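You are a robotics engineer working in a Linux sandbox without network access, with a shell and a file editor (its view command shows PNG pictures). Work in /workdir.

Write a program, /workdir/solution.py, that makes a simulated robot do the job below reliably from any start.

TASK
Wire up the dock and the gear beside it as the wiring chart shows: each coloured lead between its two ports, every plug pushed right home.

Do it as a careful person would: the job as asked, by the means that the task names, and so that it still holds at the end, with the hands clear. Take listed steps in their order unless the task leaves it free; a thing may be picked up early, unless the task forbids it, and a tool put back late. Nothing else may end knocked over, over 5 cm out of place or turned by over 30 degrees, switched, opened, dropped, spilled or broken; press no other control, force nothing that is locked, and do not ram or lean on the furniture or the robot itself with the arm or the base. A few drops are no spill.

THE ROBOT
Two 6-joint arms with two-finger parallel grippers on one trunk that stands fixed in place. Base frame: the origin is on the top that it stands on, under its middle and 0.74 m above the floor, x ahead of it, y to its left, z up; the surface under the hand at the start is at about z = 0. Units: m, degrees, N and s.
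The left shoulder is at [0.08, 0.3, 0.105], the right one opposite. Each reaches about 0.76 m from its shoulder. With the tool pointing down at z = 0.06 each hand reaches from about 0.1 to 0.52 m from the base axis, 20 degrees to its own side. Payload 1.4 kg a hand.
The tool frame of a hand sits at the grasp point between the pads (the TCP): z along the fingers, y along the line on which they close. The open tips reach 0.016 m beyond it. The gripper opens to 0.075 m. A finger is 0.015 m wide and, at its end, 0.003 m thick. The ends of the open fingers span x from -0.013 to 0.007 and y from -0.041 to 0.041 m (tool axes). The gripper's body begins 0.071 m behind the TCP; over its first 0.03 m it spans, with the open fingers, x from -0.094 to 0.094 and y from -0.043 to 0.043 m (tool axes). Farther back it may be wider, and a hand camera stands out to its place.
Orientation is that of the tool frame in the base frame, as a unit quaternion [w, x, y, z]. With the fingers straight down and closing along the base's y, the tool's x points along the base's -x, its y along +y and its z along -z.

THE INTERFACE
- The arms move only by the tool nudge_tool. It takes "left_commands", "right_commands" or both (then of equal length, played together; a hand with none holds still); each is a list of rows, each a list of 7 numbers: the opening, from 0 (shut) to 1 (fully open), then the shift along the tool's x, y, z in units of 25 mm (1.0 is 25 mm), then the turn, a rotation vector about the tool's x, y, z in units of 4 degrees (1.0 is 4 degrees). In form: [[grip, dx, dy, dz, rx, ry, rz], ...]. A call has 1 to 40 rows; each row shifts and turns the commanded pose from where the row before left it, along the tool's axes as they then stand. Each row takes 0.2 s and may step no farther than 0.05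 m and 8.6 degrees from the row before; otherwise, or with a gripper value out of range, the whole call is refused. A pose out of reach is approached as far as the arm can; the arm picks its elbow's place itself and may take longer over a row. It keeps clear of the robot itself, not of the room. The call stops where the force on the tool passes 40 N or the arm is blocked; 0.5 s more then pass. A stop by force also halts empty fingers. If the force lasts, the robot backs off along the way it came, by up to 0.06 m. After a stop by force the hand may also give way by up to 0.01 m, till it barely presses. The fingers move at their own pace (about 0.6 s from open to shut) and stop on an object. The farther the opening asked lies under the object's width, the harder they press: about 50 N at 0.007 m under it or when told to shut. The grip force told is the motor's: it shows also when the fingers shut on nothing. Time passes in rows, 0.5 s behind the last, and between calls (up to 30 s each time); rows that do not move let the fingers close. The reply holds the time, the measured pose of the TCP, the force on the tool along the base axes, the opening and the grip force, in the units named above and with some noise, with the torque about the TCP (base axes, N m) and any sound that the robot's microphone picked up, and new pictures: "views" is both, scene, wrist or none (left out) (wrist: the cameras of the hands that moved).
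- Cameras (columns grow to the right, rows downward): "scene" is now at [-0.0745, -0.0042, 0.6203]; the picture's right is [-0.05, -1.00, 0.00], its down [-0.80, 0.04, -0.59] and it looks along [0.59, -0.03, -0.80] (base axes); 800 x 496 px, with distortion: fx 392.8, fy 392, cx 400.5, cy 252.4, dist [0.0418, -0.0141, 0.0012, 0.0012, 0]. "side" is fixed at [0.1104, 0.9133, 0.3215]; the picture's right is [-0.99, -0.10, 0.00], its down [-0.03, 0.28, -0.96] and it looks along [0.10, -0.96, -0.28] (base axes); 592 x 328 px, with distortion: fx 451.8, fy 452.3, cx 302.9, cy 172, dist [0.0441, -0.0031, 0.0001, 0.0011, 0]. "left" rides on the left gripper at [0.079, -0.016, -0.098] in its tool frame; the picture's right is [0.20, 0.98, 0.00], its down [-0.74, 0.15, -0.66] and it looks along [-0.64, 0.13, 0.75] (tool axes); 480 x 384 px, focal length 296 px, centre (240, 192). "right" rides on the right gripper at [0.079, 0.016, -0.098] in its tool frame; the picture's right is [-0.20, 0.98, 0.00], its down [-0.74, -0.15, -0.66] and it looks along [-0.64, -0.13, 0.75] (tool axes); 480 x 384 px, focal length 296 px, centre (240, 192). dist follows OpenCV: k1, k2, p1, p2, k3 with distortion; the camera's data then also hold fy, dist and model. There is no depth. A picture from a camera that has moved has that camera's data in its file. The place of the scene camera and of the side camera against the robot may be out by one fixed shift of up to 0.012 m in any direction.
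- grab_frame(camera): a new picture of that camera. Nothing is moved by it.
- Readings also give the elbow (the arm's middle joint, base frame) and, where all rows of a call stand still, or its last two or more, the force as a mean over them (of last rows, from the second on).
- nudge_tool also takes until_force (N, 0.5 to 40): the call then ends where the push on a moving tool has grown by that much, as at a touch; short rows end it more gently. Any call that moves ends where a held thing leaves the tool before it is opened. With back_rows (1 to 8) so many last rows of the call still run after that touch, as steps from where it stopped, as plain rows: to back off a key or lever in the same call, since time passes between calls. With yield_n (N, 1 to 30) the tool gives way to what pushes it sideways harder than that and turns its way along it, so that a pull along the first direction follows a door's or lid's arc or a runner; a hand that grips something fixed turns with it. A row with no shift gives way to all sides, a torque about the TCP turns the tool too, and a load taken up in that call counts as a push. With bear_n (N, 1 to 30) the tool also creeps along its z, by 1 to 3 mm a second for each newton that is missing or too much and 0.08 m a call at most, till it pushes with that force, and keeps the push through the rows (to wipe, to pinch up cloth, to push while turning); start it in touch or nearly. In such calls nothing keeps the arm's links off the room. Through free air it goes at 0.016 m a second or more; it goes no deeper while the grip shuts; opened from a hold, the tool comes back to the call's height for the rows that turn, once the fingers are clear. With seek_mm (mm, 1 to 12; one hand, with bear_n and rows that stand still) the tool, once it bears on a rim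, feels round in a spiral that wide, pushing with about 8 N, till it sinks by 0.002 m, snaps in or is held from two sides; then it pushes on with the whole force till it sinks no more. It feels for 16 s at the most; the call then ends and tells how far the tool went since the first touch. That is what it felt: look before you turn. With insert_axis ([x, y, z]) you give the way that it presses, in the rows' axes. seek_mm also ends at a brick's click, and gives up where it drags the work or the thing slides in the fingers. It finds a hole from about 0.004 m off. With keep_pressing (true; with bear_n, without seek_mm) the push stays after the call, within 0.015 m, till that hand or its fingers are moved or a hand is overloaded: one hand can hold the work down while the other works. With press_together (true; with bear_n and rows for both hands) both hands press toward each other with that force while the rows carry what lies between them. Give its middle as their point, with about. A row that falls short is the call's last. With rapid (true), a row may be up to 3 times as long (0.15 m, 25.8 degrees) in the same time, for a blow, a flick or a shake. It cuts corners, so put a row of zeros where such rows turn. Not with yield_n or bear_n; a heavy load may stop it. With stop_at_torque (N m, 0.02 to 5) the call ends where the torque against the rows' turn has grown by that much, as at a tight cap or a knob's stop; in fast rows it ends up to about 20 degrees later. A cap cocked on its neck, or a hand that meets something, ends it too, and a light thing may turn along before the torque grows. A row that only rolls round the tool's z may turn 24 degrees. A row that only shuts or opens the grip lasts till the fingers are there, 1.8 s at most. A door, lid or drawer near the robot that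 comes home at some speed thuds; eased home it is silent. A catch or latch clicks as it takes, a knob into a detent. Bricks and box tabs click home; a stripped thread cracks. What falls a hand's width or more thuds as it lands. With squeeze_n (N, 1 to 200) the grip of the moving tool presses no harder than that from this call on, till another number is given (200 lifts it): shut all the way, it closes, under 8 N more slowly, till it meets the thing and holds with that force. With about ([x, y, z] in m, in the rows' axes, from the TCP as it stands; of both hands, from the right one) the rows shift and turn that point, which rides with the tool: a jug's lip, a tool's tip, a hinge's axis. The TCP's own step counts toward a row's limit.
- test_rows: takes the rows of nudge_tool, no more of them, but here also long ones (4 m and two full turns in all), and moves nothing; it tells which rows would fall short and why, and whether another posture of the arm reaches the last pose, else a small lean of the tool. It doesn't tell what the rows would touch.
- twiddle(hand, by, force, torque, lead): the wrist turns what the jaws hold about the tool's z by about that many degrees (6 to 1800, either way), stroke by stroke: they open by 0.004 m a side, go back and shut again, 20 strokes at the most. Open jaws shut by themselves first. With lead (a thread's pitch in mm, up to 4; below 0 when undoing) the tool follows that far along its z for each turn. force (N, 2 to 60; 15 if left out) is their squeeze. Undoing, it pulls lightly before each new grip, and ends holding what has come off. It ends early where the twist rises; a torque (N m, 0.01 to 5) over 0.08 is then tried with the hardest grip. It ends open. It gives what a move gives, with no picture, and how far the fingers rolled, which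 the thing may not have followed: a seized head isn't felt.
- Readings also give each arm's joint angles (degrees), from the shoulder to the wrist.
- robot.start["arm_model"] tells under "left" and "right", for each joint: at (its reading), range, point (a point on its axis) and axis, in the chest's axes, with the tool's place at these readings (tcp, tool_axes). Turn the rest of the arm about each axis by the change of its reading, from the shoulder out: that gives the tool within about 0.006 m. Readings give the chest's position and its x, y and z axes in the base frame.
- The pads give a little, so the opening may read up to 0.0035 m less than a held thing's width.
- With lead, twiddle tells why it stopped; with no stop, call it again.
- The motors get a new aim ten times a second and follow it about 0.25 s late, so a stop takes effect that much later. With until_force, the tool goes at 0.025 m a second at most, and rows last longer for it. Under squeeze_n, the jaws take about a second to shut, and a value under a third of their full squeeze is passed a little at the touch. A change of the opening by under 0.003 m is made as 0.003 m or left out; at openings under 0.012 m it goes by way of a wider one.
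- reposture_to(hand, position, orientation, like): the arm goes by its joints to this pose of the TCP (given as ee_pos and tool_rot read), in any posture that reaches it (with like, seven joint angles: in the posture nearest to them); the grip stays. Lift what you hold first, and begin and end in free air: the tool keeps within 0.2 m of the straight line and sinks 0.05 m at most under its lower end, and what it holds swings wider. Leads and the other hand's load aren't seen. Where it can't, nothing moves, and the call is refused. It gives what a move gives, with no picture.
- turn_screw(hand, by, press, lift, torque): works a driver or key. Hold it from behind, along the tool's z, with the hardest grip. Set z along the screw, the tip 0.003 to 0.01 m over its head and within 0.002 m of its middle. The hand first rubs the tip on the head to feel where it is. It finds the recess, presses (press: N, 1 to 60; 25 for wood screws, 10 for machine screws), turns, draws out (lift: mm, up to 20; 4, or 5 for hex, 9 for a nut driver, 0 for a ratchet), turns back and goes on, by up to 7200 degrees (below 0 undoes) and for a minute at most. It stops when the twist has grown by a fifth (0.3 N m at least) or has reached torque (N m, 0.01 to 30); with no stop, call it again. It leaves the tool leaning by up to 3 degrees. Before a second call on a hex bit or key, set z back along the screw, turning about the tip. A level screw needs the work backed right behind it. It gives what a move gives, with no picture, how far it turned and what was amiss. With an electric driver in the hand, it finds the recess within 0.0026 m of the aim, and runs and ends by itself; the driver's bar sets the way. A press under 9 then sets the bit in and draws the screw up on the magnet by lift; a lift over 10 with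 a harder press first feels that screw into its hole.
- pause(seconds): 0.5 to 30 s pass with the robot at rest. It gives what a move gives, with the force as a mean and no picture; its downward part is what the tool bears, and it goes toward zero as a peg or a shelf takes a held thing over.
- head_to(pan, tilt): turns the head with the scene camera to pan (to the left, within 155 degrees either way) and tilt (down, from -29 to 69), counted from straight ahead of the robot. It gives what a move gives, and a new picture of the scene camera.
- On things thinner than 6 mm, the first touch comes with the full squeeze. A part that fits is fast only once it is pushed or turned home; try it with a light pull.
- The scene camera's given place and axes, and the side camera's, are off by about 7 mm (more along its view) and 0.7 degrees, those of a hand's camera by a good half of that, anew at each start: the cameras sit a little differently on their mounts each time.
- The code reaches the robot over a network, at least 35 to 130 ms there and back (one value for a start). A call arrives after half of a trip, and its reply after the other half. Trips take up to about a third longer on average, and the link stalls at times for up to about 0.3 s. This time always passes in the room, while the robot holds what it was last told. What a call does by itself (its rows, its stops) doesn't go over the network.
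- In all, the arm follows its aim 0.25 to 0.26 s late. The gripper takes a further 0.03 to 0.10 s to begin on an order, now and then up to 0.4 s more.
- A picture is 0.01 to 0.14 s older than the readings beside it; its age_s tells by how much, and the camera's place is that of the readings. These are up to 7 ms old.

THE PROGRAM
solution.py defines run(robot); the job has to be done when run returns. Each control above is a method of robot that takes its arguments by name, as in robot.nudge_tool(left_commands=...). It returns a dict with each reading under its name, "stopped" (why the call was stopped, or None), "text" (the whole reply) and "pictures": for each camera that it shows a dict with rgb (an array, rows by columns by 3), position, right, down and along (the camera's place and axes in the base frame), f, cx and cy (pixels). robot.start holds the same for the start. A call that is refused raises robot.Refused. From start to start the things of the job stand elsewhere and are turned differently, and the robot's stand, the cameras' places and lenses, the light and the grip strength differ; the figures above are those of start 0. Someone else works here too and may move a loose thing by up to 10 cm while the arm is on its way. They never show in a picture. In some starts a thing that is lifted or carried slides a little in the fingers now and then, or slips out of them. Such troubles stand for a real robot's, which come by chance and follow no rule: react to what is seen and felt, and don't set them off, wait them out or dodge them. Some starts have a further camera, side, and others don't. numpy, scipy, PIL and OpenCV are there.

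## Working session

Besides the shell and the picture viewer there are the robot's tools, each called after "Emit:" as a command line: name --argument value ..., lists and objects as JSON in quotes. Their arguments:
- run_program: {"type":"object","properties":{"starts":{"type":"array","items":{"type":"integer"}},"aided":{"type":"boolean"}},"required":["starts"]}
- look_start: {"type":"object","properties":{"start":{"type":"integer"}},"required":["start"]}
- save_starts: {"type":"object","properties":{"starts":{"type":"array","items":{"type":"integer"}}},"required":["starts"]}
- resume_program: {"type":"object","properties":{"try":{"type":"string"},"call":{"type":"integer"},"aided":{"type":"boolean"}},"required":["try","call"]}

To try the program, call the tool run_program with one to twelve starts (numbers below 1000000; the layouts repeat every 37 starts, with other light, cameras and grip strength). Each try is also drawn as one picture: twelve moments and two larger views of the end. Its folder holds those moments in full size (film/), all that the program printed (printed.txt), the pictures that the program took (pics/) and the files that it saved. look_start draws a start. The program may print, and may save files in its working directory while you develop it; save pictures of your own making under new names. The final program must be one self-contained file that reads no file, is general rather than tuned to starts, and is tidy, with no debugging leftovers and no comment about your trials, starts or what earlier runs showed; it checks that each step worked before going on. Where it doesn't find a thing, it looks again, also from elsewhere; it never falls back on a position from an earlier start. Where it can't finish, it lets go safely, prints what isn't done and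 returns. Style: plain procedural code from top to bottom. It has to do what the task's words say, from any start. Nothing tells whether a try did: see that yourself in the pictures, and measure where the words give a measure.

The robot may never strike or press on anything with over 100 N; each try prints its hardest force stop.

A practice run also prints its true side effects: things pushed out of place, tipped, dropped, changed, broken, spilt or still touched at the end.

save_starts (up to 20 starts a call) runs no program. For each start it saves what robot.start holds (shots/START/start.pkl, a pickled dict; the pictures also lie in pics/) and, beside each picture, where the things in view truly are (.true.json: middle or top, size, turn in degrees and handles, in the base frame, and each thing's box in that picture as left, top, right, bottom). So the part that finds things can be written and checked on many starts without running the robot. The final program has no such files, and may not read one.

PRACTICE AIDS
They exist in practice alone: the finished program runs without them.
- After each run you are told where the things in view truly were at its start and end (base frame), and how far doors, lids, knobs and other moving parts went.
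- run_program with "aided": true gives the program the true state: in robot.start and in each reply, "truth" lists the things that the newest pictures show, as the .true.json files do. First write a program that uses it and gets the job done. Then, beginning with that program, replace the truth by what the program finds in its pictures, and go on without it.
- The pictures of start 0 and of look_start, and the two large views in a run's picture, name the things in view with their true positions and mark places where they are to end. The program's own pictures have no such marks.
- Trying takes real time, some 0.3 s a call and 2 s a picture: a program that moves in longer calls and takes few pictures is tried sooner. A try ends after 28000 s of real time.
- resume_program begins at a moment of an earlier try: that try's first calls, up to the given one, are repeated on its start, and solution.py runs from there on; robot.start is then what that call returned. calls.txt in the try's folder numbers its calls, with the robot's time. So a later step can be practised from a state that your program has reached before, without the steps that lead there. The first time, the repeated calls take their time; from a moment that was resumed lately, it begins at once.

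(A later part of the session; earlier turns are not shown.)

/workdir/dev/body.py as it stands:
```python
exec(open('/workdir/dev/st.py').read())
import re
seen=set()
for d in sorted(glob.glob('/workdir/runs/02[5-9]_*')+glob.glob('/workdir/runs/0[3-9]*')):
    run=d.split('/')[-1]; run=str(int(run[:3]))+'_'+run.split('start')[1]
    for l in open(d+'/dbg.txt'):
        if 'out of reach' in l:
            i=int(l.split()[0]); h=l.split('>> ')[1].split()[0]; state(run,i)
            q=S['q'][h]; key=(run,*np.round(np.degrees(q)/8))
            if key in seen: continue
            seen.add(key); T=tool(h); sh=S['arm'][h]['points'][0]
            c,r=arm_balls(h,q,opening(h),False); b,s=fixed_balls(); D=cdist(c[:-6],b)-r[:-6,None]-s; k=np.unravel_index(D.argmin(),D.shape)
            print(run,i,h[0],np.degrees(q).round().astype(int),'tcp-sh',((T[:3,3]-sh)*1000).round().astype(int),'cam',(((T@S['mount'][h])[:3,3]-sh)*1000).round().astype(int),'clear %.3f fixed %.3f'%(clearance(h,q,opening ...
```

```bash
cd /workdir && cat src/k_ready.py src/l_plan.py src/m_take.py
```

```text
# ---------------------------------------------------------------- getting ready: the row, the chart and the hands' errors

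PARKS = (  # outward bearing, lean and elbow, each kind leaving another part of the desk in view
    ((15, -32, 80), (0, -32, 80)), ((100, 10, 85), (70, 0, 85), (-40, -25, 95), (-20, -25, 95)), ((-45, -25, 95), (-20, -25, 95)))


def park(hand, variant=0):
    """Raises the arm out of the scene camera's view as far as the room lets it."""
    for bearing, lean, elbow in PARKS[variant % 3] + PARKS[0]:
        q = np.radians([-bearing, lean, elbow, 80, 90, 0])
        if np.abs(q - S['aim'][hand]).max() < .02:
            return True
        if clearance(hand, q, OPEN) > .012 and travel(hand, q, OPEN):
            anchor(hand)
            return True
    return False


def look_round(pan, tilt):
    """A picture from the scene camera, and that camera's pose."""
    pic = note(S['robot'].head_to(pan=float(pan), tilt=float(tilt)))['pictures']['scene']
    return pic, S['base'] @ camera_read(pic)


def row_bearing():
    return heading(apply(inv(S['base']), [0, -.05, 0]))


def locate_row():
    best, score = find_row(S['pic']['scene'])
    for pan, tilt in ((0, 50), (-20, 50), (20, 50), (0, 42)):
        if score > .52:
            break
        best, score = max((best, score), find_row(look_round(pan, tilt)[0]), key=lambda found: found[1])
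    place_row(best)
    return score > .4


def learn_wiring():
    for variant, (turn, tilt) in enumerate(((0, 40), (8, 32), (-8, 45), (0, 25), (15, 40), (-15, 35))):
        for hand in HANDS:
            park(hand, variant // 3)
        S['wiring'] = read_chart(*look_round(row_bearing() + turn, tilt))
        if S['wiring']:
            return True
    return False


def survey_row(hand):
    """Calibrates the hand from views of the fronts and of its own fingertips."""
    shoulder = S['arm'][hand]['points'][0, 1]
    centre = np.clip(shoulder + (-.05 if hand == 'left' else .05), -.33, .17)
    views = ((-.17, 0, .08, 0, 20), (-.11, .1, .07, 0, 25), (-.11, 0, .07, 30, 28), (-.07, -.05, .055, 0, 40), (-.11, -.1, .07, -25, 25),
             (-.11, -.1, .07, 50, 25), (-.13, .05, .07, -15, 25), (-.12, -.2, .07, 10, 25), (-.12, .15, .07, -10, 25), (-.09, .03, .06, 10, 33))
    known = False
    for x, y, z, yaw, tilt in views:
        q = joints_for(hand, frame([x, centre + y, z], tool_rot(yaw, tilt)))
        if q is not None and clearance(hand, q, OPEN) > .025 and travel(hand, q, OPEN, look=True):
            known = sight_fingers(hand)
            sight_row(hand, True)
        if known and len(S['fixes'][hand]) >= 5:
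            break
    return len(S['fixes'][hand]) >= 2


def bare_spots(view, radius, own=None):
    """The places of the view's map with nothing but desk, or the lead of the colour own, within this radius."""
    taken = np.max([desk_map(view, colour) for colour in COLOURS if colour != own], 0) > .4
    if own:
        taken &= cv2.dilate(desk_map(view, own), np.ones((3, 3))) < .5
        taken |= cv2.GaussianBlur(desk_map(view, own), (0, 0), .005 / view['cell']) > .6
    room = cv2.distanceTransform(np.uint8(np.pad(~taken & (view['seen'] > 0), 1)), cv2.DIST_L2, 3)[1:-1, 1:-1] * view['cell']
    return view['low'] + np.argwhere(room > radius) * view['cell']


def touch_desk(hand, view, near):
    """Sets the shut fingertips down on a bare spot near this place, to learn the height of the desk."""
    spots, shoulder = bare_spots(view, .028), S['arm'][hand]['points'][0, :2]
    for spot in spots[np.argsort(np.linalg.norm(spots - near, axis=1))[:3000:150]]:
        T = frame([*spot, .016], tool_rot(heading(spot - shoulder), 0))
        q = joints_for(hand, shifted(T, dz=.025))
        if q is not None and clearance(hand, q, .004) > .015 and travel(hand, q, .004):
            break
    else:
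        return
    slide(hand, shifted(T, dz=.01), hold=3)
    free, pressed = force(hand)[2], []
    for height in np.arange(.008, -.016, -.002):
        if not slide(hand, shifted(T, dz=height), hold=3):
            break
        pressed.append((force(hand)[2] - free, S['q'][hand]))
        if pressed[-1][0] > 11:
            S['touches'][hand].append((S['q'][hand], [0, 0, .016], -pressed[-1][0] * GIVE))
            break
    slide(hand, shifted(T, dz=.04))
    calibrate(hand)


def get_ready():
    if not locate_row():
        return 'the row of devices was not found'
    for hand in HANDS:
        anchor(hand)
    if not learn_wiring():
        return 'the wiring chart could not be read'
    view = desk_view(0)
    for hand in HANDS:
        if not survey_row(hand):
            return f'the {hand} hand does not see the ports'
        shoulder = S['arm'][hand]['points'][0, 1]
        for y in (.08, -.14):
            touch_desk(hand, view, (-.2, np.clip(shoulder + y * (1 if hand == 'left' else -1), -.45, .42)))
        park(hand)
    return None


def desk_view(variant):
    """The desk as the scene camera sees it with the arms out of the way."""
    park('left', variant)
    park('right', variant + variant // 3)
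    pic, C = look_round(.6 * row_bearing() + (0, 15, -15, 0)[variant % 4], 60 - 4 * (variant % 2))
    return make_view(pic, C, solid_mask(pic, C, HANDS), (S['base'][0, 3] + .04, WALL_Y), (.1, .65), .002)


# ---------------------------------------------------------------- planning grips

GRIPS = ((45, .027), (47, .032), (38, .027), (30, .027))  # the tool's tilt, and how far its TCP lies behind the body's front
CORD = (.028, .004, .004, 0)


def reachable(hand, T, width, least=.003):
    """The joints for this pose if the arm is clear of things there, or None."""
    q = joints_for(hand, T)
    return q if q is not None and clearance(hand, q, width, -least - .005, loaded=False) > least else None


def grip_pose(P, width, back, tilt, roll=0., turn=0., above=.0012):
    """The tool's pose around a lying plug, opened to this width, with its lowest fingertip just above the desk."""
    lean = about(2, heading(P[:, 0]) + turn) @ about(0, roll)
    R, tips, axis = lean @ tool_rot(0, tilt), FINGER[0] + [0, width / 2, 0], apply(P, [-back, 0, 0])
    lowest = (np.r_[tips, tips * [1, -1, 1]] @ R[2]).min()
    return frame(axis + lean[:, 2] * (above - lowest - axis[2]) / lean[2, 2], R)


def over(T, height=.03):
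    """The pose from which the tool comes down to T, in the plane between its fingers."""
    up = np.array([0, 0, 1]) - T[2, 1] * T[:3, 1]
    return shifted(T, *up * height)


def can_grip(hand, T, width, least=.003):
    return all(reachable(hand, pose, width, least) is not None for pose in (T, over(T)))


def port_pose(port, x=0., y=0., z=0.):
    return frame([x, PORTS[port][3] + y, PORT_Z + z])


def can_insert(hand, port, load, width, least=.003):
    return all(reachable(hand, port_pose(port, x, 0, z) @ inv(load), width, least) is not None for x, z in ((0, 0), (-.05, .015)))


def serves(hand, port):
    return any(reachable(hand, port_pose(port, -.035, 0, .011) @ frame(R=tool_rot(0, tilt)), .02) is not None for tilt in (47, 32))


def free_ports(colour):
    return [port for port in S['wiring'][colour] if port not in S['home']]


def direct_plans(plug, P, hands=HANDS):
    """The grips with which one hand can take the plug from the desk straight into a port, the nearest hand and port first."""
    size = plug_size(plug['colour'])

    def stretch(hand, port):
        shoulder = S['arm'][hand]['points'][0]
        return abs(PORTS[port][3] - shoulder[1]) + .3 * np.linalg.norm(P[:3, 3] - shoulder) + .3 * abs(PORTS[port][3] - P[1, 3])
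    for hand, port in sorted([(hand, port) for hand in hands for port in plug['ports']], key=lambda pair: stretch(*pair)):
        for tilt, back in GRIPS:
            width = size[1] + .011
            T = grip_pose(P, width, back, tilt)
            if can_grip(hand, T, width) and can_insert(hand, port, inv(T) @ P, size[1] + .005, .0035):
                yield dict(hand=hand, port=port, T=T, width=width)
                break


def lifting_grips(hand, P, size, above=.0012):
    """The grips from above with which the hand can take a plug or a cord, the plainest first."""
    options = [(abs(roll) + abs(tilt - 5) / 3 + (.011 - spare) * 2000, spare, roll, tilt, turn) for spare in (.011, .007) for turn in (0, 180)
               for roll in (0, 12, -12, 23, -23, 33, -33) for tilt in (5, 25, -20) if abs(roll) < 30 or size[1] < .015]
    for _, spare, roll, tilt, turn in sorted(options):
        width = size[1] * np.cos(np.radians(roll)) + size[2] * abs(np.sin(np.radians(roll))) / 2 + spare
        back = .014 + .008 * np.sin(np.radians(tilt)) * np.cos(np.radians(turn))
        T = grip_pose(P, size[1], back, tilt, roll, turn, max(min(above, .0012), above - size[1] * abs(np.sin(np.radians(roll)))))
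        if can_grip(hand, T, width, .0015):
            yield T, width


def steps_needed(hand, plug, P):
    """0 if the hand can plug it in straight from the pose P, 1 if after a change of grip, 2 if it can only move it, else 3."""
    if any(direct_plans(plug, P, [hand])):
        return 0
    grips = list(islice(lifting_grips(hand, P, plug_size(plug['colour'])), 8))
    ahead = any(T[:3, 1] @ P[:3, 1] > 0 for T, _ in grips) and any(serves(hand, port) for port in plug['ports'])
    return 1 if ahead else 2 if grips else 3


# ---------------------------------------------------------------- taking and moving loose plugs

def hand_view(hand, centre, reach):
    pic, C = S['pic'][hand], camera(hand)
    hidden = finger_mask(hand) | solid_mask(pic, C, [HANDS[hand == 'left']])
    return make_view(pic, C, hidden, centre[:2] - reach, centre[:2] + reach, .001)


def look_at(hand, place, yaw, variant=0, lift=0.):
    """Takes a picture of this place of the desk from close above, if possible along the heading yaw."""
    bearing = heading(place - S['arm'][hand]['points'][0])
    yaw, lift = bearing + np.clip(wrap(yaw - bearing), -95, 95), max(lift, .016 if S['home'] and place[0] > -.15 else 0)
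    turns = np.roll([yaw, (yaw + bearing) / 2, bearing, 0, bearing + 50, bearing - 50], -variant).tolist()
    stances = ((10, .02, .05), (0, .01, .05), (15, .05, .07), (25, .075, .075), (-15, -.01, .065), (40, .11, .085))
    for aside in (0, .04, .08):
        for (tilt, ahead, z), turn in product(stances, turns + [bearing + 90, bearing - 90] * (aside > 0)):
            aim = apply(frame([place[0], place[1], z + lift], about(2, bearing)), [aside, 0, 0])
            T = frame(aim, about(2, turn)) @ frame([-ahead, 0, 0], tool_rot(0, tilt))
            u, v = project(S['pic'][hand], T @ S['mount'][hand], place)[0]
            if (not aside or 50 < u < 430 and 40 < v < 200) and travel(hand, reachable(hand, T, OPEN, .008), OPEN, look=True):
                return hand_view(hand, place, .12 + lift)
    return None


def look_closely(hand, plug):
    """The plug as the hand's camera shows it from close by, or None if it isn't there."""
    for variant in (0, 1, 2):
        place = middle(plug['P'])
        view = look_at(hand, place, heading(plug['P'][:, 0]), variant)
        found = find_plugs(view, plug['colour']) if view else []
        if found:
            plug = {**plug, **max(found, key=lambda seen: min(seen['sure'], .7) - 6 * np.linalg.norm(middle(seen['P']) - place))}
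            if np.linalg.norm(middle(plug['P']) - place) < .035 and plug['sure'] > .5:
                return plug
        elif variant:
            break
    S['absent'].append((plug['colour'], place))
    return None


def let_go(hand, width, rise=.03):
    """Opens the fingers to this width and lifts them off."""
    S['load'].pop(hand, None)
    follow(hand, [], width, hold=3)
    slide(hand, over(tool(hand), rise))


def take(hand, T, width):
    """Comes down to T with the fingers open and shuts them; gives the width of what they hold."""
    if not travel(hand, joints_for(hand, over(T)), width, hold=1):
        return None
    if slide(hand, over(T, .006), hold=2, step=.012):
        creep(hand, T, hold=1)
    follow(hand, [], 0, hold=5)
    return opening(hand)


def fits(width, size):
    return width is not None and -.0023 < width - size < .0006


def bare_places(colour, view, near, beside_own=False):
    """Bare spots of the desk within the reach of the lead's cord, from the nearest on."""
    spots = bare_spots(view, .022, colour if beside_own else None)
    spots = spots[(spots[:, 0] < -.08) & (spots[:, 0] > -.33) & (spots[:, 1] < .5)]
    for port in S['home'].intersection(S['wiring'][colour]):
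        spots = spots[np.linalg.norm(spots - [-.04, PORTS[port][3]], axis=1) < .28]
    while len(spots):
        spot = spots[np.argmin(np.linalg.norm(spots - near[:2], axis=1))]
        spots = spots[np.linalg.norm(spots - spot, axis=1) > .03]
        yield spot


def put_away(hand, colour, view):
    """Lays down whatever the hand still holds, on a bare spot if it can get to one."""
    ends = np.r_[FINGER[0], apply(S['load'][hand], [[.012, 0, -.003], [0, 0, -.007], [-.028, 0, -.007]])]
    R = tool_rot(heading(tool(hand)[:, 1]) - 90, 38)
    for spot in islice(bare_places(colour, view, tool(hand)[:3, 3]), 20):
        T = frame([*spot, .002 - (ends @ R[2]).min()], R)
        if can_grip(hand, T, .025) and travel(hand, joints_for(hand, over(T))):
            slide(hand, T, step=.02)
            break
    else:
        slide(hand, shifted(tool(hand), dz=.012 - apply(tool(hand), ends)[:, 2].min()), step=.02)
    let_go(hand, .028)


def carry(hand, P, T, width, goal):
    """Grips the plug at T and sets it on the desk at goal, still held; true if that worked."""
    held, there = take(hand, T, width), goal @ inv(P) @ T
    if held is not None and held > .008:
        S['load'][hand] = inv(T) @ P
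        if slide(hand, over(T, .025)) and travel(hand, joints_for(hand, over(there, .025))):
            return slide(hand, there, hold=1, step=.02) and opening(hand) > .008
        slide(hand, shifted(tool(hand), dz=T[2, 3] + .002 - tool(hand)[2, 3]))
    return False


def regrip_plan(hand, plug, view, crossed, crowded):
    """A grip from above, a better pose for the plug on the desk, and the direct plan from there; None if there are none."""
    colour, P, size = plug['colour'], plug['P'], plug_size(plug['colour'])
    grips = [(T, width) for T, width in islice(lifting_grips(hand, P, size, .005 if crowded else .0012), 8) if T[:3, 1] @ P[:3, 1] > 0]
    if grips and any(serves(hand, port) for port in plug['ports']):
        spots = list(islice(bare_places(colour, view, apply(P, [.06, 0, 0]) if crossed else middle(P), True), 25))
        for spot in [middle(P)] * int(P[0, 3] < -.06 and not crossed and not crowded) + spots:
            for angle in sorted(range(-90, 91, 18), key=lambda angle: abs(wrap(angle - heading(P[:, 0])))):
                goal = lying(spot, angle, size)
                for plan in direct_plans(plug, goal, [hand]):
                    for T, width in grips:
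                        if can_grip(hand, goal @ inv(P) @ T, width):
                            return T, width, goal, plan
    return None


def take_in_two_grips(hand, plug, T, width, goal, plan):
    """Moves the plug to goal, and changes the grip there with the fingers loosely round it, since its cord would swing it back."""
    if not carry(hand, plug['P'], T, width, goal):
        return None
    follow(hand, [], opening(hand) + .004, hold=2)
    slide(hand, shifted(plan['T'], dz=.0005), hold=2)
    creep(hand, plan['T'], hold=1)
    follow(hand, [], 0, hold=3)
    return opening(hand)


def pass_on(hand, plug, view, tries):
    """Lays the plug nearer to its port, where a hand that serves this port can take it; gives its new pose, or None.
    Every second try turns it the other way round, since a curled cord swings it back."""
    colour, P, size = plug['colour'], plug['P'], plug_size(plug['colour'])
    grips = list(islice(lifting_grips(hand, P, size), 6))
    front = np.array([-.17, min([PORTS[port][3] for port in plug['ports']], key=lambda y: abs(y - P[1, 3]))])
    forward_angles, backward_angles = sorted(range(-90, 91, 30), key=abs), -np.sign(P[1, 0]) * np.array([90, 120, 150])
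    for angles in ([backward_angles] if tries % 2 else []) + [forward_angles]:
        for spot, angle in product(islice(bare_places(colour, view, front), tries // 2, 80 if grips else 0), angles):
            goal = lying(spot, angle, size)
            for T, width in grips:
                if can_grip(hand, goal @ inv(P) @ T, width):
                    if min(steps_needed(other, plug, goal) for other in HANDS) > (angles is backward_angles):
                        break
                    done = carry(hand, P, T, width, goal)
                    let_go(hand, width)
                    return goal if done else None
    return None


def pinches(hand, plug, behind):
    """Grips on a free stretch of the cord, if possible this far behind the body's front, with their distance from the plug's middle."""
    cord, marks, colour = plug['cord'], plug['marks'], plug['colour']
    zone = np.array([(x, y, 0) for x in np.arange(-.021, -.006, .002) for y in np.arange(-.01, .0101, .002)])
    for n in sorted(range(1, len(cord) - 1), key=lambda n: n + 30 * (.046 + .008 * n < behind) - 12 * min(marks[n], .5)):
        piece = lying(cord[n], heading(cord[n - 1] - cord[n + 1]), CORD)
        others = covered(plug['view'], apply(piece, zone), [other for other in COLOURS if other != colour])
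        alike = covered(plug['view'], apply(piece, zone), [colour]) * (abs(zone[:, 1]) > .005)
        if marks[n - 1:n + 1].min() > .2 and np.maximum(others, alike).mean() < .08:
            for T, width in islice(lifting_grips(hand, piece, CORD, -.001), 3):
                yield T, width, cord[n], .032 + .008 * n


def drag_cord(hand, plug, view, crossed_at):
    """Pinches the cord behind the plug and draws the plug out into the open; gives where the plug should then lie, or None."""
    colour, P = plug['colour'], plug['P']
    spots = [spot for spot in islice(bare_places(colour, view, apply(P, [-.08 - crossed_at, 0, 0]), True), 40)
             if np.linalg.norm(spot - middle(P)[:2]) > .045]
    for T, width, pinch, trail in islice(pinches(hand, plug, crossed_at + .014), 9):
        for spot in spots:
            way = (spot - middle(P)[:2]) / np.linalg.norm(spot - middle(P)[:2])
            there = shifted(T, *(spot + way * trail - pinch))
            if can_grip(hand, there, width) and reachable(hand, over(moved(T, gap(T, there) / 2), .01), width, .001) is not None:
                held = take(hand, T, width)
                done = held is not None and held > .0012 and slide(hand, over(T, .01)) and slide(hand, over(there, .01), step=.015)
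                let_go(hand, .02)
                return lying(spot, heading(-way), plug_size(colour)) if done else P
    return None
```

```bash
cd /workdir && cat src/n_insert.py src/o_run.py src/p_main.py
```

```text
# ---------------------------------------------------------------- plugging in
# S['load'] holds a held plug's pose in the tool's frame.
# S['skew'] takes the hand's pose as its joints read to its pose as its camera last saw it against the fronts.

PLAY = np.array([.004, .008, .008, .026, .024, .02])  # a joint follows its order evenly once it has run this far one way
FLEX = .0012  # how much deeper the plug's end reads under a light push
SUNK = .0036  # it reads deeper than this under a firm push only if it is in the socket
PECKS = ((0, .3), (0, -.7), (0, 1.3), (0, -1.7), (0, 2.3), (1.1, .3), (-1.1, .3), (0, -2.7), (0, 3.3), (1.1, -.9), (-1.1, -.9), (1.1, 1.5), (-1.1, 1.5))


def gripped(T, P):
    """Where the tool that shut at T holds a plug that lay at P: midway between the fingers and square to them."""
    L = inv(T) @ P
    ahead, across = L[:3, 0] * [1, 0, 1] / np.hypot(L[0, 0], L[2, 0]), [0, np.sign(L[1, 1]), 0]
    return frame(L[:3, 3] * [1, 0, 1], np.c_[ahead, across, np.cross(ahead, across)])


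def correct_by_sight(hand):
    """Renews the skew from the hand's newest picture; true if the fronts were found in it."""
    fix = find_fronts(S['pic'][hand], S['skew'] @ camera(hand), 2)
    if fix:
        S['skew'] = fix['C'] @ inv(camera(hand))
    return fix is not None


def rear_rise(hand, colour):
    """How much higher than thought the held plug's rear edge shows in the hand's newest picture; None if it doesn't show."""
    pic, size = S['pic'][hand], plug_size(colour)
    ys, zs = np.linspace(-1, 1, 15) * (size[1] / 2 - .0016), np.arange(.007, -.007, -.0001)
    points = [(ROUNDING - size[0], y, z - size[2] / 2) for y in ys for z in zs]
    pixels = project(pic, S['mount'][hand], apply(S['load'][hand], points))
    shown = cv2.remap(colour_maps(pic)[colour], np.float32(pixels)[None], None, cv2.INTER_LINEAR).reshape(len(ys), -1)
    hidden = sample(finger_mask(hand, True), pixels).reshape(len(ys), -1)
    edges = []
    for line, behind in zip(shown, hidden):
        drops = [n for n in np.flatnonzero((line[:-1] > .5) & (line[1:] <= .5)) if 15 <= n < len(zs) - 15]
        edges += [zs[n] for n in drops if line[n - 15:n].mean() > .7 and line[n:n + 15].mean() < .3 and not behind[n - 5:n + 5].any()][:1]
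    edges = np.array(edges)
    support = (abs(edges[:, None] - edges) < .0003).sum(1)
    return None if support.max(initial=0) < 2 else float(np.median(edges[abs(edges - edges[support.argmax()]) < .0003]))


def tip_place(hand, port):
    """Where the end of the held plug is, counted from the middle of the port's mouth."""
    return apply(inv(port_pose(port)) @ S['skew'] @ tool(hand) @ S['load'][hand], [PLUGS[PORTS[port][2]][3], 0, 0])


def tip_joints(hand, port, x, y, z):
    """The joint readings that put the end of the held plug at this place."""
    P = inv(S['skew']) @ port_pose(port, x - PLUGS[PORTS[port][2]][3], y, z)
    q = joints_for(hand, P @ inv(S['load'][hand]), S['q'][hand], -3)
    return S['q'][hand] if q is None else q


def press(hand, port, push, q=None, **options):
    """Orders the soft joints so far beyond q that the plug's end pushes into the port with this force; gives its depth."""
    q = S['q'][hand] if q is None else q
    T, axes, points = forward(S['arm'][hand], q)
    lever = jacobian(axes, points, apply(T @ S['load'][hand], [PLUGS[PORTS[port][2]][3], 0, 0]))[0]
    follow(hand, [q + lever * push / STIFFNESS], **options)
    return tip_place(hand, port)[0]


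def line_up(hand, port, x, y, z, look=False):
    """Brings the plug's end near this place, with every joint running the way that it will run into the port."""
    near, far = tip_joints(hand, port, x, y, z), tip_joints(hand, port, x - .005, y, z)
    follow(hand, [far + np.sign(far - near) * PLAY, near], hold=1, look=look)
    if look:
        correct_by_sight(hand)


def advance(hand, port, depths, y, z):
    """Goes on through these depths, allowing for the present lag of the joints."""
    lag = S['aim'][hand] - S['q'][hand]
    follow(hand, [tip_joints(hand, port, x, y, z) + lag for x in depths], hold=1)


def slide_load(hand, by):
    """Takes the held plug to stand out farther by so much, along the line on which the camera sees its rear edge."""
    ray = apply(S['load'][hand], [-.026, 0, -.006]) - S['mount'][hand][:3, 3]
    S['load'][hand] = shifted(S['load'][hand], *ray * by / (ray @ S['load'][hand][:3, 0]))


def feel_front(hand, port):
    """Presses the plug's end on the front above the socket, and so learns how far the plug stands out of the fingers."""
    line_up(hand, port, -.007, 0, .006, look=True)
    depths = [-1, press(hand, port, 5)]
    while len(depths) < 7 and depths[-1] - depths[-2] > .0012:
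        depths.append(press(hand, port, 8))
    draw_back(hand, port, depths[-1] - .005)
    slide_load(hand, FLEX - depths[-1])


def peck(hand, port, y, z, look=False):
    """Sets the plug's end straight against this place of the front and presses lightly; true if it may be in the socket."""
    line_up(hand, port, -.004, y, z, look)
    advance(hand, port, [-.003, -.0015], y, z)
    advance(hand, port, [-.0005, .001, .0025], y, z)
    return press(hand, port, 8) > FLEX + .0004


def draw_back(hand, port, x):
    """Eases off the push, and draws the plug's end straight back to this depth."""
    at = tip_place(hand, port)
    follow(hand, [tip_joints(hand, port, depth, at[1], at[2]) for depth in (at[0] - .002, x)], step=.008)


def push_home(hand, port):
    """Pushes the plug in harder and harder till it snaps, and then eases off; true if it snapped."""
    across, snaps = tip_place(hand, port)[1:], S['snaps']
    for push in (10, 13, 16, 19, 21, 22, 23):
        depth = press(hand, port, push, tip_joints(hand, port, tip_place(hand, port)[0], *across))
        if S['snaps'] > snaps:
            break
        if push == 13 and depth < SUNK:
            return False
    for push, back in ((15, 0), (4, .002), (0, 0)):
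        press(hand, port, push, tip_joints(hand, port, tip_place(hand, port)[0] - back, *across))
    return S['snaps'] > snaps


def push_anew(hand, port, depth):
    """Takes a fresh, square grip on a plug whose end stands this deep in the port, and pushes it home; true if it snapped."""
    follow(hand, [], PLUGS[PORTS[port][2]][1] + .01, hold=3)
    line_up(hand, port, depth - .003, 0, 0)
    advance(hand, port, [depth - .002, depth - .001], 0, 0)
    advance(hand, port, [depth], 0, 0)
    follow(hand, [], 0, hold=4)
    return fits(opening(hand), PLUGS[PORTS[port][2]][1]) and push_home(hand, port)


def insert(hand, port):
    """Pecks round the socket's place till the plug's end sinks in, and pushes the plug home; true if it snapped."""
    feel_front(hand, port)
    for n, (y, z) in enumerate(PECKS):
        if peck(hand, port, y / 1000, z / 1000, look=not n) and push_home(hand, port):
            return True
        if tip_place(hand, port)[0] > .004:
            break
        draw_back(hand, port, -.004)
    for _ in range(2):
        depth = tip_place(hand, port)[0]
        if depth > .004 and push_anew(hand, port, min(depth, PLUGS[PORTS[port][2]][3] - .001)):
            return True
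    return False


def plug_in(hand, colour, port):
    """Takes the plug that the hand holds to the port and pushes it home; true if it went in."""
    size = plug_size(colour)
    before = port_pose(port, -.07, 0, .022) @ inv(S['load'][hand])
    views = [frame(before[:3, 3] + [back, 0, 0], tool_rot(0, tilt)) for tilt in (22, 30, 38) for back in (0, -.02)]
    if not any(travel(hand, reachable(hand, T, size[1], .008), look=True) for T in views) or not fits(opening(hand), size[1]):
        return False
    sight_row(hand)
    anchor(hand)
    rise = rear_rise(hand, colour) or .0005
    S['load'][hand] = S['load'][hand] @ frame([0, 0, rise])
    slide_load(hand, .0015 + 4 * max(0, rise - .001))
    if not can_insert(hand, port, S['load'][hand], size[1], .001):
        return False
    S['skew'] = np.eye(4)
    slide(hand, port_pose(port, -size[3] - .02, 0, .01) @ inv(S['load'][hand]))
    if insert(hand, port):
        return True
    draw_back(hand, port, -.025)
    return False


def leave_plug(hand, port):
    """Opens the fingers round a plug that is in, and draws them away."""
    S['load'].pop(hand, None)
    follow(hand, [], PLUGS[PORTS[port][2]][1] + .008, hold=3)
    slide(hand, tool(hand) @ frame([0, 0, -.04]), step=.015)
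    S['home'].add(port)


# ---------------------------------------------------------------- checking the ports

def colour_of(port):
    return next(colour for colour in COLOURS if port in S['wiring'][colour])


def hand_for(port):
    return min(HANDS, key=lambda hand: abs(S['arm'][hand]['points'][0, 1] - PORTS[port][3]))


def standing_out(hand, port):
    """How far the plug in this port stands out from its seat in the hand's newest picture; infinite if the port is empty."""
    pic, C, colour = S['pic'][hand], S['skew'] @ camera(hand), colour_of(port)
    gray = cv2.cvtColor(pic['rgb'], cv2.COLOR_RGB2GRAY).astype(np.float32)
    empty = any(MARKS[int(found[0])][2] == port and found[3] == PORT_Z for found in match_marks(pic, gray, C, .002, 1, .75))
    rear = apply(port_pose(port), [(x, y, 0) for x in np.arange(-.036, -.024, .001) for y in (-.002, 0, .002)])
    if empty or sample(colour_maps(pic)[colour], project(pic, C, rear)).mean() < .5:
        return np.inf
    front = project(pic, C, [(0, PORTS[port][3] + y, z) for y in (-.03, .03) for z in (0 if colour == 'black' else .022, .08)])
    mirrored = outline_mask(gray.shape, [front]) > 0
    fit = fit_plug(pic, C, colour, port_pose(port, -.002), (.005, .001, .0003, 0, .01, .04), mirrored | finger_mask(hand))
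    return -fit['P'][0, 3] if fit else .002


def look_at_port(port):
    """How far the plug in this port stands out, as a hand's camera sees it from above; None if it gets no good view."""
    hand = hand_for(port)
    park(HANDS[hand == 'left'])
    for x, z, tilt in ((-.055, .075, 0), (-.06, .09, 0), (-.07, .105, 0), (-.07, .08, 10), (-.08, .09, 20), (-.09, .07, 25), (-.11, .08, 35)):
        if travel(hand, reachable(hand, frame([x, PORTS[port][3], z], tool_rot(0, tilt)), OPEN, .008), OPEN, look=True):
            fix = sight_row(hand)
            if fix:
                S['skew'] = fix['C'] @ inv(camera(hand))
                return standing_out(hand, port)
    return None


def press_again(port, out, view):
    """Grips the plug just seen to stand out so far, and pushes it home; one that is far out and won't go in is laid on the desk."""
    hand, size = hand_for(port), PLUGS[PORTS[port][2]]
    P, width, out = lying((0, 0), 0, size), size[1] + .01, np.clip(out, .001, size[3] - .003)
    was_home = port in S['home']
    S['home'].discard(port)
    for tilt, back in GRIPS:
        load = inv(grip_pose(P, width, back, tilt)) @ P
        T = port_pose(port, -out - .003) @ inv(load)
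        if can_insert(hand, port, load, width, .002) and travel(hand, joints_for(hand, T @ frame([0, 0, -.035])), width):
            anchor(hand)
            slide(hand, T, step=.012)
            S['load'][hand] = load
            if push_anew(hand, port, size[3] - out) or out < .004:
                leave_plug(hand, port)
            else:
                draw_back(hand, port, -.025)
                put_away(hand, colour_of(port), view)
            return
    if was_home:
        S['home'].add(port)


def check_ports(ports, view):
    """Takes note of plugs that have come out and presses those that stand out, and then looks again, since that may disturb others."""
    pressed = set()
    for _ in range(3):
        before, S['pops'] = len(pressed), 0
        for port in ports:
            out = look_at_port(port)
            if out == np.inf:
                S['home'].discard(port)
            elif out is not None and port not in pressed and (out > .0018 or port not in S['home']):
                pressed.add(port)
                press_again(port, out, view)
        if len(pressed) == before and not S['pops']:
            break


# ---------------------------------------------------------------- the job
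# S['misses'] lists the tries that failed, each by the lead's colour, the place and the hand.
# S['absent'] lists the colours and places where a close look showed no plug.

def best_hand(plug):
    """The hand that can plug it in directly, or else after a change of grip, or else one that can at least move it."""
    colour, P = plug['colour'], plug['P']

    def effort(hand):
        steps = (0, .15, .4, .8)[steps_needed(hand, plug, P)]
        reach = np.linalg.norm((P[:3, 3] - S['arm'][hand]['points'][0])[:2])
        across = min(abs(PORTS[port][3] - S['arm'][hand]['points'][0, 1]) for port in plug['ports'])
        failed = sum(miss[0] == colour and miss[2] == hand for miss in S['misses'])
        return steps + .3 * abs(reach - .27) + 3 * max(0, reach - .48) + .4 * across + .1 * failed
    return min(HANDS, key=effort)


def pick_up(plug, view):
    """Gets the plug into a hand, ready for its port, after moving it to a handier place if need be; gives that plan, or None."""
    size, drags, fumbled = plug_size(plug['colour']), 0, False
    passes = sum(miss[0] == plug['colour'] for miss in S['misses'])
    for _ in range(6):
        hand = S['last hand'] = best_hand(plug)
        park(HANDS[hand == 'left'])
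        plug = look_closely(hand, plug)
        if plug is None:
            return None
        crossed_at, crowd = max([back for back in crossings(plug) if back < .07], default=None), crowding(plug)
        crossed, crowded = crossed_at is not None, crowd > 25
        P = drag_cord(hand, plug, view, max(crossed_at or 0, 0)) if drags < 2 and (crossed or crowd > 130 or fumbled) else None
        if P is not None:
            plug, drags, fumbled = dict(plug, P=P), drags + 1, False
            continue
        P, plan = plug['P'], next(direct_plans(plug, plug['P'], [hand]), None)
        steps = regrip_plan(hand, plug, view, crossed, crowded) if crossed or crowded or not plan else None
        if steps:
            held, (P, plan) = take_in_two_grips(hand, plug, *steps), steps[2:]
        elif plan:
            held = take(hand, plan['T'], plan['width'])
        else:
            P, passes = pass_on(hand, plug, view, passes), passes + 1
            P = drag_cord(hand, plug, view, 0) if P is None else P
            if P is None:
                return None
            plug = dict(plug, P=P)
            continue
        if fits(held, size[1]):
            S['load'][hand] = gripped(tool(hand), P)
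            slide(hand, over(plan['T'], .04))
            return plan
        let_go(hand, plan['width'])
        plug, fumbled = dict(plug, P=P if held else plug['P']), held is None or held > .008
    return None


def wire(plug, view):
    """Gets one plug into a free port of its lead; true if it went in."""
    plan = pick_up(plug, view)
    if plan is None:
        return False
    hand, port = plan['hand'], plan['port']
    if plug_in(hand, plug['colour'], port):
        leave_plug(hand, port)
        return True
    lost = opening(hand) < .008
    put_away(hand, plug['colour'], view)
    if lost:
        check_ports([port], view)
    return port in S['home']


def ports_for(plug, plugs):
    """The ports that this plug may go to: of two plugs side by side the left one takes the left port, or the cord would loop."""
    ports, P = free_ports(plug['colour']), plug['P']
    mates = [inv(P) @ other['P'] for other in plugs if other['colour'] == plug['colour'] and other is not plug and other['sure'] > .5]
    mates = [M for M in mates if M[0, 0] > .3 and np.linalg.norm(M[:2, 3]) < .16]
    return [ports[int(mates[0][1, 3] > 0)]] if mates and len(ports) == 2 else ports


def noted(notes, plug):
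    return sum(note[0] == plug['colour'] and np.linalg.norm(note[1] - middle(plug['P'])) < .025 for note in notes)


def choose_plug(view):
    """The plug to do next: of a lead that is begun, or else of one that will not come to lie on other plugs, from the right."""
    plugs = [plug for colour in COLOURS if free_ports(colour) for plug in find_plugs(view, colour)[:len(free_ports(colour)) + 1]]
    plugs = [plug for plug in plugs if plug['sure'] > .45]
    for plug in plugs:
        plug['ports'] = ports_for(plug, plugs)

    def rank(plug):
        colour = plug['colour']
        left, right = (PORTS[port][3] for port in S['wiring'][colour])
        x, y = np.reshape([middle(other['P'])[:2] for other in plugs if other['colour'] != colour and other['sure'] > .5], (-1, 2)).T
        buried = .1 * (right - .02 < y) * (y < left + .02) * (x > -.25) + .25 * (np.minimum(abs(y - left), abs(y - right)) < .06) * (x > -.11)
        failed = .06 * sum(miss[0] == colour for miss in S['misses']) + .3 * noted(S['misses'], plug)
        return (failed + buried.sum() + .25 * (left + right) - .3 * (len(free_ports(colour)) == 1)
                - .1 * middle(plug['P'])[0] + .02 * len(plug['ports']) + max(0, .6 - plug['sure']) * 2)
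    return min([plug for plug in plugs if noted(S['absent'], plug) < 2], key=rank, default=None)


def hand_near(place):
    hand = min(HANDS, key=lambda hand: abs(np.linalg.norm(place[:2] - S['arm'][hand]['points'][0, :2]) - .28))
    park(HANDS[hand == 'left'])
    return hand


def cord_in_view(view, colour, start, ahead, steps):
    """The cord from this point on in this direction, as far as it can be seen."""
    cord, marks = trace_cord(view, colour, frame(np.r_[start, 0], about(2, heading(-ahead))) @ frame([.038, 0, 0]), steps)
    clear = (marks > .15) & ~sample(view['hidden'], project(view['pic'], view['C'], np.insert(cord, 2, .003, axis=1)))
    seen = np.r_[0, np.flatnonzero(clear[1:] & clear[:-1]) + 1]
    end = seen[np.r_[np.diff(seen) > 7, True].argmax()] + 1
    return cord[:end], marks[:end]


def follow_lead(colour, view):
    """Follows the cord from the lead's plug that is in; where it runs out of sight, draws its end out. Gives the plug to go for, or None."""
    for port in S['home'].intersection(S['wiring'][colour]):
        eye, rear = view['C'][:3, 3], apply(port_pose(port), [-.038, 0, 0])
        far, _ = cord_in_view(view, colour, (eye + (rear - eye) * eye[2] / (eye[2] - rear[2]))[:2], np.array([-1, 0]), 48)
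        for n in range(len(far) - 8, 5, -5):
            hand, ahead = hand_near(far[n]), far[n] - far[n - 2]
            close = look_at(hand, np.r_[far[n], 0], heading(ahead), 0, .02)
            if close:
                break
        else:
            return None
        for plug in find_plugs(close, colour):
            if plug['sure'] > .5 and not noted(S['absent'], plug):
                return plug
        starts = [far[n - 4] + shift * np.array([-ahead[1], ahead[0]]) for shift in (0, .5, -.5)]
        cord, marks = max([cord_in_view(close, colour, start, far[n - 2] - far[n - 4], 18) for start in starts], key=lambda trace: trace[1].sum())
        if len(cord) > 5:
            plug = dict(colour=colour, P=lying(cord[-1] + (cord[-1] - cord[-4]), heading(cord[-1] - cord[-4]), plug_size(colour)), view=close)
            P = drag_cord(hand, dict(plug, cord=cord[::-1], marks=marks[::-1]), view, .04)
            return None if P is None else dict(plug, P=P)
    return None


def search_desk(colour, view):
    """Looks over the desk with the hands' cameras for a plug that the scene camera can't make out, the likeliest places first."""
    shown = desk_map(view, colour) * view['seen']
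    chance = cv2.GaussianBlur(shown, (0, 0), .006 / view['cell']) + .12 * (1 - view['seen'])
    places = view['low'] + np.moveaxis(np.indices(chance.shape), 0, 2) * view['cell']
    chance[(places[..., 0] > -.04) | (places[..., 0] < -.38) | (abs(places[..., 1]) > .56)] = -1
    while chance.max() >= 0:
        place = places[np.unravel_index(chance.argmax(), chance.shape)]
        chance[np.linalg.norm(places - place, axis=2) < .12] = -1
        hand = hand_near(place)
        close = look_at(hand, np.r_[place, 0], 0, len(S['misses']), .04)
        for plug in find_plugs(close, colour) if close else ():
            found = plug['sure'] > .45 and noted(S['absent'], plug) < 2 and look_closely(hand, plug)
            if found:
                return found
    return None


def wire_all(rounds=45):
    S['misses'], S['absent'], variant = [], [], 0
    for _ in range(rounds):
        view = desk_view(variant)
        if S['pops'] or len(S['home']) == len(PORTS):
            check_ports(sorted(S['home']), view)
            if len(S['home']) == len(PORTS):
                return
            view = desk_view(variant)
        plug = choose_plug(view)
        if plug is None and variant:
            colours = [colour for colour in COLOURS if free_ports(colour)]
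            colour = colours[variant % len(colours)]
            plug = variant % 3 and follow_lead(colour, view) or search_desk(colour, view)
            if plug:
                plug['ports'] = free_ports(colour)
            else:
                check_ports(range(len(PORTS)), view)
        if plug and wire(plug, view):
            variant = 0
        else:
            variant += 1
            S['misses'] += [(plug['colour'], middle(plug['P']), S['last hand'])] if plug else []


def run(robot):
    begin(robot)
    trouble = get_ready()
    if trouble:
        print('Nothing is wired:', trouble)
    else:
        wire_all()
        for port, (device, label, *_) in enumerate(PORTS):
            if port not in S['home']:
                print(f'Not done: the {colour_of(port)} lead is not in the {label} port of the {device}')
    for hand in HANDS:
        park(hand)
```

```bash
cd /workdir && cat src/x_dbg.py src/y_trace.py src/t2.py src/t5.py mk mkfinal; cat dev/st.py; python3 dev/body.py 2>&1 | tail -30
```

```text
import pickle, glob, time, sys
np.set_printoptions(precision=4, suppress=True, linewidth=170)
LOG = []
OUT = open('dbg.txt', 'w')
def say(*a): print(len(LOG) - 1 + S.get('call0', 0), *a, file=OUT, flush=True)
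def slim(o):
    if isinstance(o, dict): return {k: slim(v) for k, v in o.items() if k not in ('rgb', 'maps', 'view', 'robot', 'reply', 'pic')}
    if isinstance(o, (list, tuple)): return type(o)(slim(v) for v in o)
    return o
_note = note
def note(reply):
    r = dict(reply); r['pictures'] = slim(reply['pictures'])
    r['state'] = pickle.dumps(slim({k: v for k, v in S.items() if k not in ('told', 'fixes')})); r['nfix'] = {h: len(f) for h, f in S['fixes'].items()}; r['aim'] = dict(S.get('aim', {})); LOG.append(r)
    for l in reply['text'].split('\n'):
        k = l.split(':')[0]
        if not (l == 'heard: snap' or k.startswith(('left_', 'right_', 'chest', 'head', 'time', 'picture')) or 'joints allow' in k or 'so far' in k): say('   >>', l[:300])
    return _note(reply)
def show(h, tag=''):
    T = tool(h); r = S['reply']; R = T[:3, :3]
    say(tag, 'p', (T[:3, 3] * 1000).round(1), 'tilt %.1f roll %.1f yaw %.1f' % tuple(np.degrees([np.arcsin(-R[2, 0]), np.arcsin(R[2, 1]), np.arctan2(-R[0, 1], R[1, 1])])), 'F', r[h + '_contact_force'], 'w', r[h + '_width'], r[h + '_gripper_force'])
def done():
    pickle.dump(dict(log=LOG, S=slim(S)), open('log.pkl', 'wb'))
def restore(robot, *runs):
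    Ds = [pickle.load(open(f + '/log.pkl', 'rb')) for run in runs for f in glob.glob(f'/workdir/runs/{run:03d}_*')]
    D, i = min(((D, i) for D in Ds for i in range(len(D['log']))), key=lambda c: abs(c[0]['log'][c[1]]['time'] - robot.start['time']) + sum(np.abs(np.subtract(c[0]['log'][c[1]][h + '_joint angles'], robot.start[h + '_joint angles'])).sum() for h in HANDS)); r = D['log'][i]
    S.update(snaps=0, pops=0, misses=[], absent=[])
    S.update(D['S']); S.update(pickle.loads(r['state'])); S.update(robot=robot, pic={h: dict(f=296., cx=240., cy=192.) for h in HANDS}); S['call0'] = i + S.get('call0', 0)
    S['home'] = set(S['home'])
    S['fixes'] = {h: f[:r['nfix'][h]] for h, f in S['fixes'].items()}
    note(robot.start)
def desc(P):
    R = P[:3, :3]; return '%s yaw %.1f pitch %.1f roll %.1f' % ((P[:3, 3] * 1000).round(1), heading(R[:, 0]), np.degrees(np.arcsin(R[2, 0])), np.degrees(np.arcsin(R[2, 1])))
def tr(name='plug'):
    return [(t['centre'], t.get('yaw'), t.get('tilt')) for t in S['reply'].get('truth', []) if name in t['name']]
def _fmt(v):
    if isinstance(v, np.ndarray) and v.shape == (4, 4): return desc(v)
    if isinstance(v, dict) and 'P' in v: return '%s %s sure %.2f' % (v.get('colour'), desc(v['P']), v.get('sure', -1))
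    if isinstance(v, dict): return 'dict'
    if isinstance(v, float): return '%.4f' % v
    if isinstance(v, list): return 'list%d' % len(v)
    return str(v)[:60]
def _trace(name, after=None):
    f = globals()[name]
    def g(*a, **k):
        t0 = time.process_time(); r = f(*a, **k)
        say(name, *[_fmt(x) for x in a if not isinstance(x, (np.ndarray, dict, list))], '->', _fmt(r), after(r, *a, **k) if after else '', 't %.0f' % S['reply']['time'], 'cpu %.1f' % (time.process_time() - t0) if time.process_time() - t0 > 3 else '')
        return r
    globals()[name] = g
def true_plugs(colour):
    out = []
    for t in S['reply'].get('truth', []):
        if t['name'] == colour + ' plug': out.append((np.round(apply(S['base'], t['centre']) * 1000).astype(int).tolist(), t.get('yaw', 0) + 90, t.get('tilt')))
    return out
_trace('get_ready'); _trace('choose_plug', lambda r, v: r and r['ports']); _trace('pass_on'); _trace('carry'); _trace('take_in_two_grips',lambda r,h,p,T,w,g,pl:desc(g)+' off %s'%(gap(pl['T'],tool(h))[:3]*1000).round(1)); _trace('put_away'); _trace('drag_cord'); _trace('plug_in'); _trace('push_anew'); _trace('look_at_port'); _trace('press_again'); _trace('search_desk'); _trace('follow_lead')
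_trace('look_closely', lambda r, h, p: r and 'clutter %s%s' % (crowding(r), ''.join('x%d' % (c * 1000) for c in crossings(r)[::8])))
_trace('take', lambda r, h, T, w: 'off %s F %s' % ((gap(T, tool(h))[:3] * 1000).round(1), force(h).round(0)))
_trace('rear_rise', lambda r, h, c: 'tilt %.1f tcp in plug %s' % (np.degrees(np.arcsin(S['load'][h][2, 0])), (inv(S['load'][h])[:3, 3] * 1000).round(1)))
_follow = follow
TRACK = []
def follow(h, joints, *a, **k):
    r = _follow(h, joints, *a, **k)
    if TRACK: TRACK.append('%s%s' % ((tip_place(h, TRACK[0]) * 1000).round(1), '' if r else 'STOP'))
    return r
_peck = peck
def peck(h, port, y, z, **k):
    TRACK[:] = [port]; r = _peck(h, port, y, z, **k); say('  peck %.1f %.1f' % (y * 1e3, z * 1e3), *TRACK[1:], force(h).round(0)); TRACK.clear(); return r
_ff = feel_front
def feel_front(h, port):
    TRACK[:] = [port]; _ff(h, port); say('  feel', *TRACK[1:]); TRACK.clear()
_ph = push_home
def push_home(h, port):
    TRACK[:] = [port]; r = _ph(h, port); say('  push', r, *TRACK[1:]); TRACK.clear(); return r
_cbs = correct_by_sight
def correct_by_sight(h):
    a = S['skew'] @ tool(h) @ S['load'][h]; r = _cbs(h); say('  sight', r, (gap(a, S['skew'] @ tool(h) @ S['load'][h])[:3] * 1000).round(1)); return r
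_run, _wire_all = run, wire_all
def wire_all(): _wire_all(24)
def run(robot):
    try: _run(robot)
    finally: done()
def run(robot):
    restore(robot, 36)
    try:
        wire_all(4)
        for hand in HANDS: park(hand)
    finally: done()
#!/bin/bash
cd /workdir/src; cat [a-w]_*.py x_dbg.py y_trace.py $1 > ../solution.py
#!/bin/bash
cd /workdir/src; cat [a-w]_*.py > ../solution.py
import sys; sys.path.insert(0,'/workdir/dev')
from rl import *
exec(lib())
import time
np.set_printoptions(precision=4, suppress=True, linewidth=170)
_C={}
def state(run,i):
    """S as it was just after call i"""
    if run not in _C: _C.clear(); _C[run]=loadrun(run)
    log,S0=_C[run]; r=log[i]
    S.clear(); S.update(snaps=0,pops=0,misses=[],absent=[]); S.update(S0); S.update(pickle.loads(r['state'])); S['pic']={}
    S['fixes']={h:f[:r['nfix'][h]] for h,f in S0['fixes'].items()}
    r=dict(r); r['pictures']={c:pic(log[i],c) for c in r['pictures']}; note(r); return log
def scene_view():
    p=S['pic']['scene']; C=S['base']@camera_read(p)
    return make_view(p, C, solid_mask(p, C, HANDS), (S['base'][0, 3] + .04, WALL_Y), (.1, .65), .002)
def desc(P):
    R = P[:3, :3]; return '%s yaw %.1f pitch %.1f roll %.1f' % ((P[:3, 3] * 1000).round(1), heading(R[:, 0]), np.degrees(np.arcsin(R[2, 0])), np.degrees(np.arcsin(R[2, 1])))
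def draw_plug(im,p,C,P,size,col=(0,255,255),k=1):
    c=project(p,C,apply(P,CORNERS*np.array(size[:3])/2-[size[0]/2,0,0])); f=lambda q:tuple(np.int32(((q if 'dist' in p else np.array([479,383])-q)+.5)*k*16))
    for i in range(8):
        for j in (1,2,4):
            if i&j==0: cv2.line(im,f(c[i]),f(c[i|j]),col,1,cv2.LINE_AA,4)
    t=project(p,C,apply(P,[[0,0,0],[size[3],0,0]])); cv2.line(im,f(t[0]),f(t[1]),col,1,cv2.LINE_AA,4)
25_23 482 r [-33 -39 145  68  93  26] tcp-sh [ 94 -54  -6] cam [59 37 75] clear -0.007 fixed 0.018 -24 12 robot's body
25_23 484 r [-40 -31 143  66  90  23] tcp-sh [ 95 -63 -14] cam [71 22 77] clear -0.004 fixed 0.021 -24 12 robot's body
25_23 486 r [-31 -22 135  70  89 -25] tcp-sh [103 -85   5] cam [ 25 -58 102] clear 0.001 fixed 0.026 -24 12 robot's body
25_23 488 r [ -1 -19 137  57  88   4] tcp-sh [169   3 -15] cam [78 27 70] clear -0.007 fixed 0.018 -24 12 robot's body
28_23 518 r [  6 -19 137  55  88   2] tcp-sh [178  22 -12] cam [81 32 69] clear -0.005 fixed 0.020 -24 12 robot's body
28_27 617 l [ 19 -29 142  70  90  28] tcp-sh [ 87 -51  -5] cam [ 17 -81  97] clear -0.005 fixed 0.020 -78 10 robot's body
28_27 696 l [ 18 -28 141  70  90  28] tcp-sh [ 88 -47  -5] cam [ 20 -81  97] clear -0.004 fixed 0.021 -78 10 robot's body
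28_27 712 l [ 17 -28 141  70  90  28] tcp-sh [ 88 -47  -5] cam [ 21 -82  98] clear -0.005 fixed 0.020 -78 10 robot's body
28_27 800 l [-56 -17 134  76  85  23] tcp-sh [81 64 11] cam [ 91  12 127] clear -0.002 fixed 0.023 -109 10 robot's body
28_27 801 l [-56 -18 135  75  85  24] tcp-sh [82 66 10] cam [ 92  12 125] clear -0.001 fixed 0.024 -109 10 robot's body
Traceback (most recent call last):
  File "/workdir/dev/body.py", line 6, in <module>
    for l in open(d+'/dbg.txt'):
             ~~~~^^^^^^^^^^^^^^
FileNotFoundError: [Errno 2] No such file or directory: '/workdir/runs/029_start27/dbg.txt'
```

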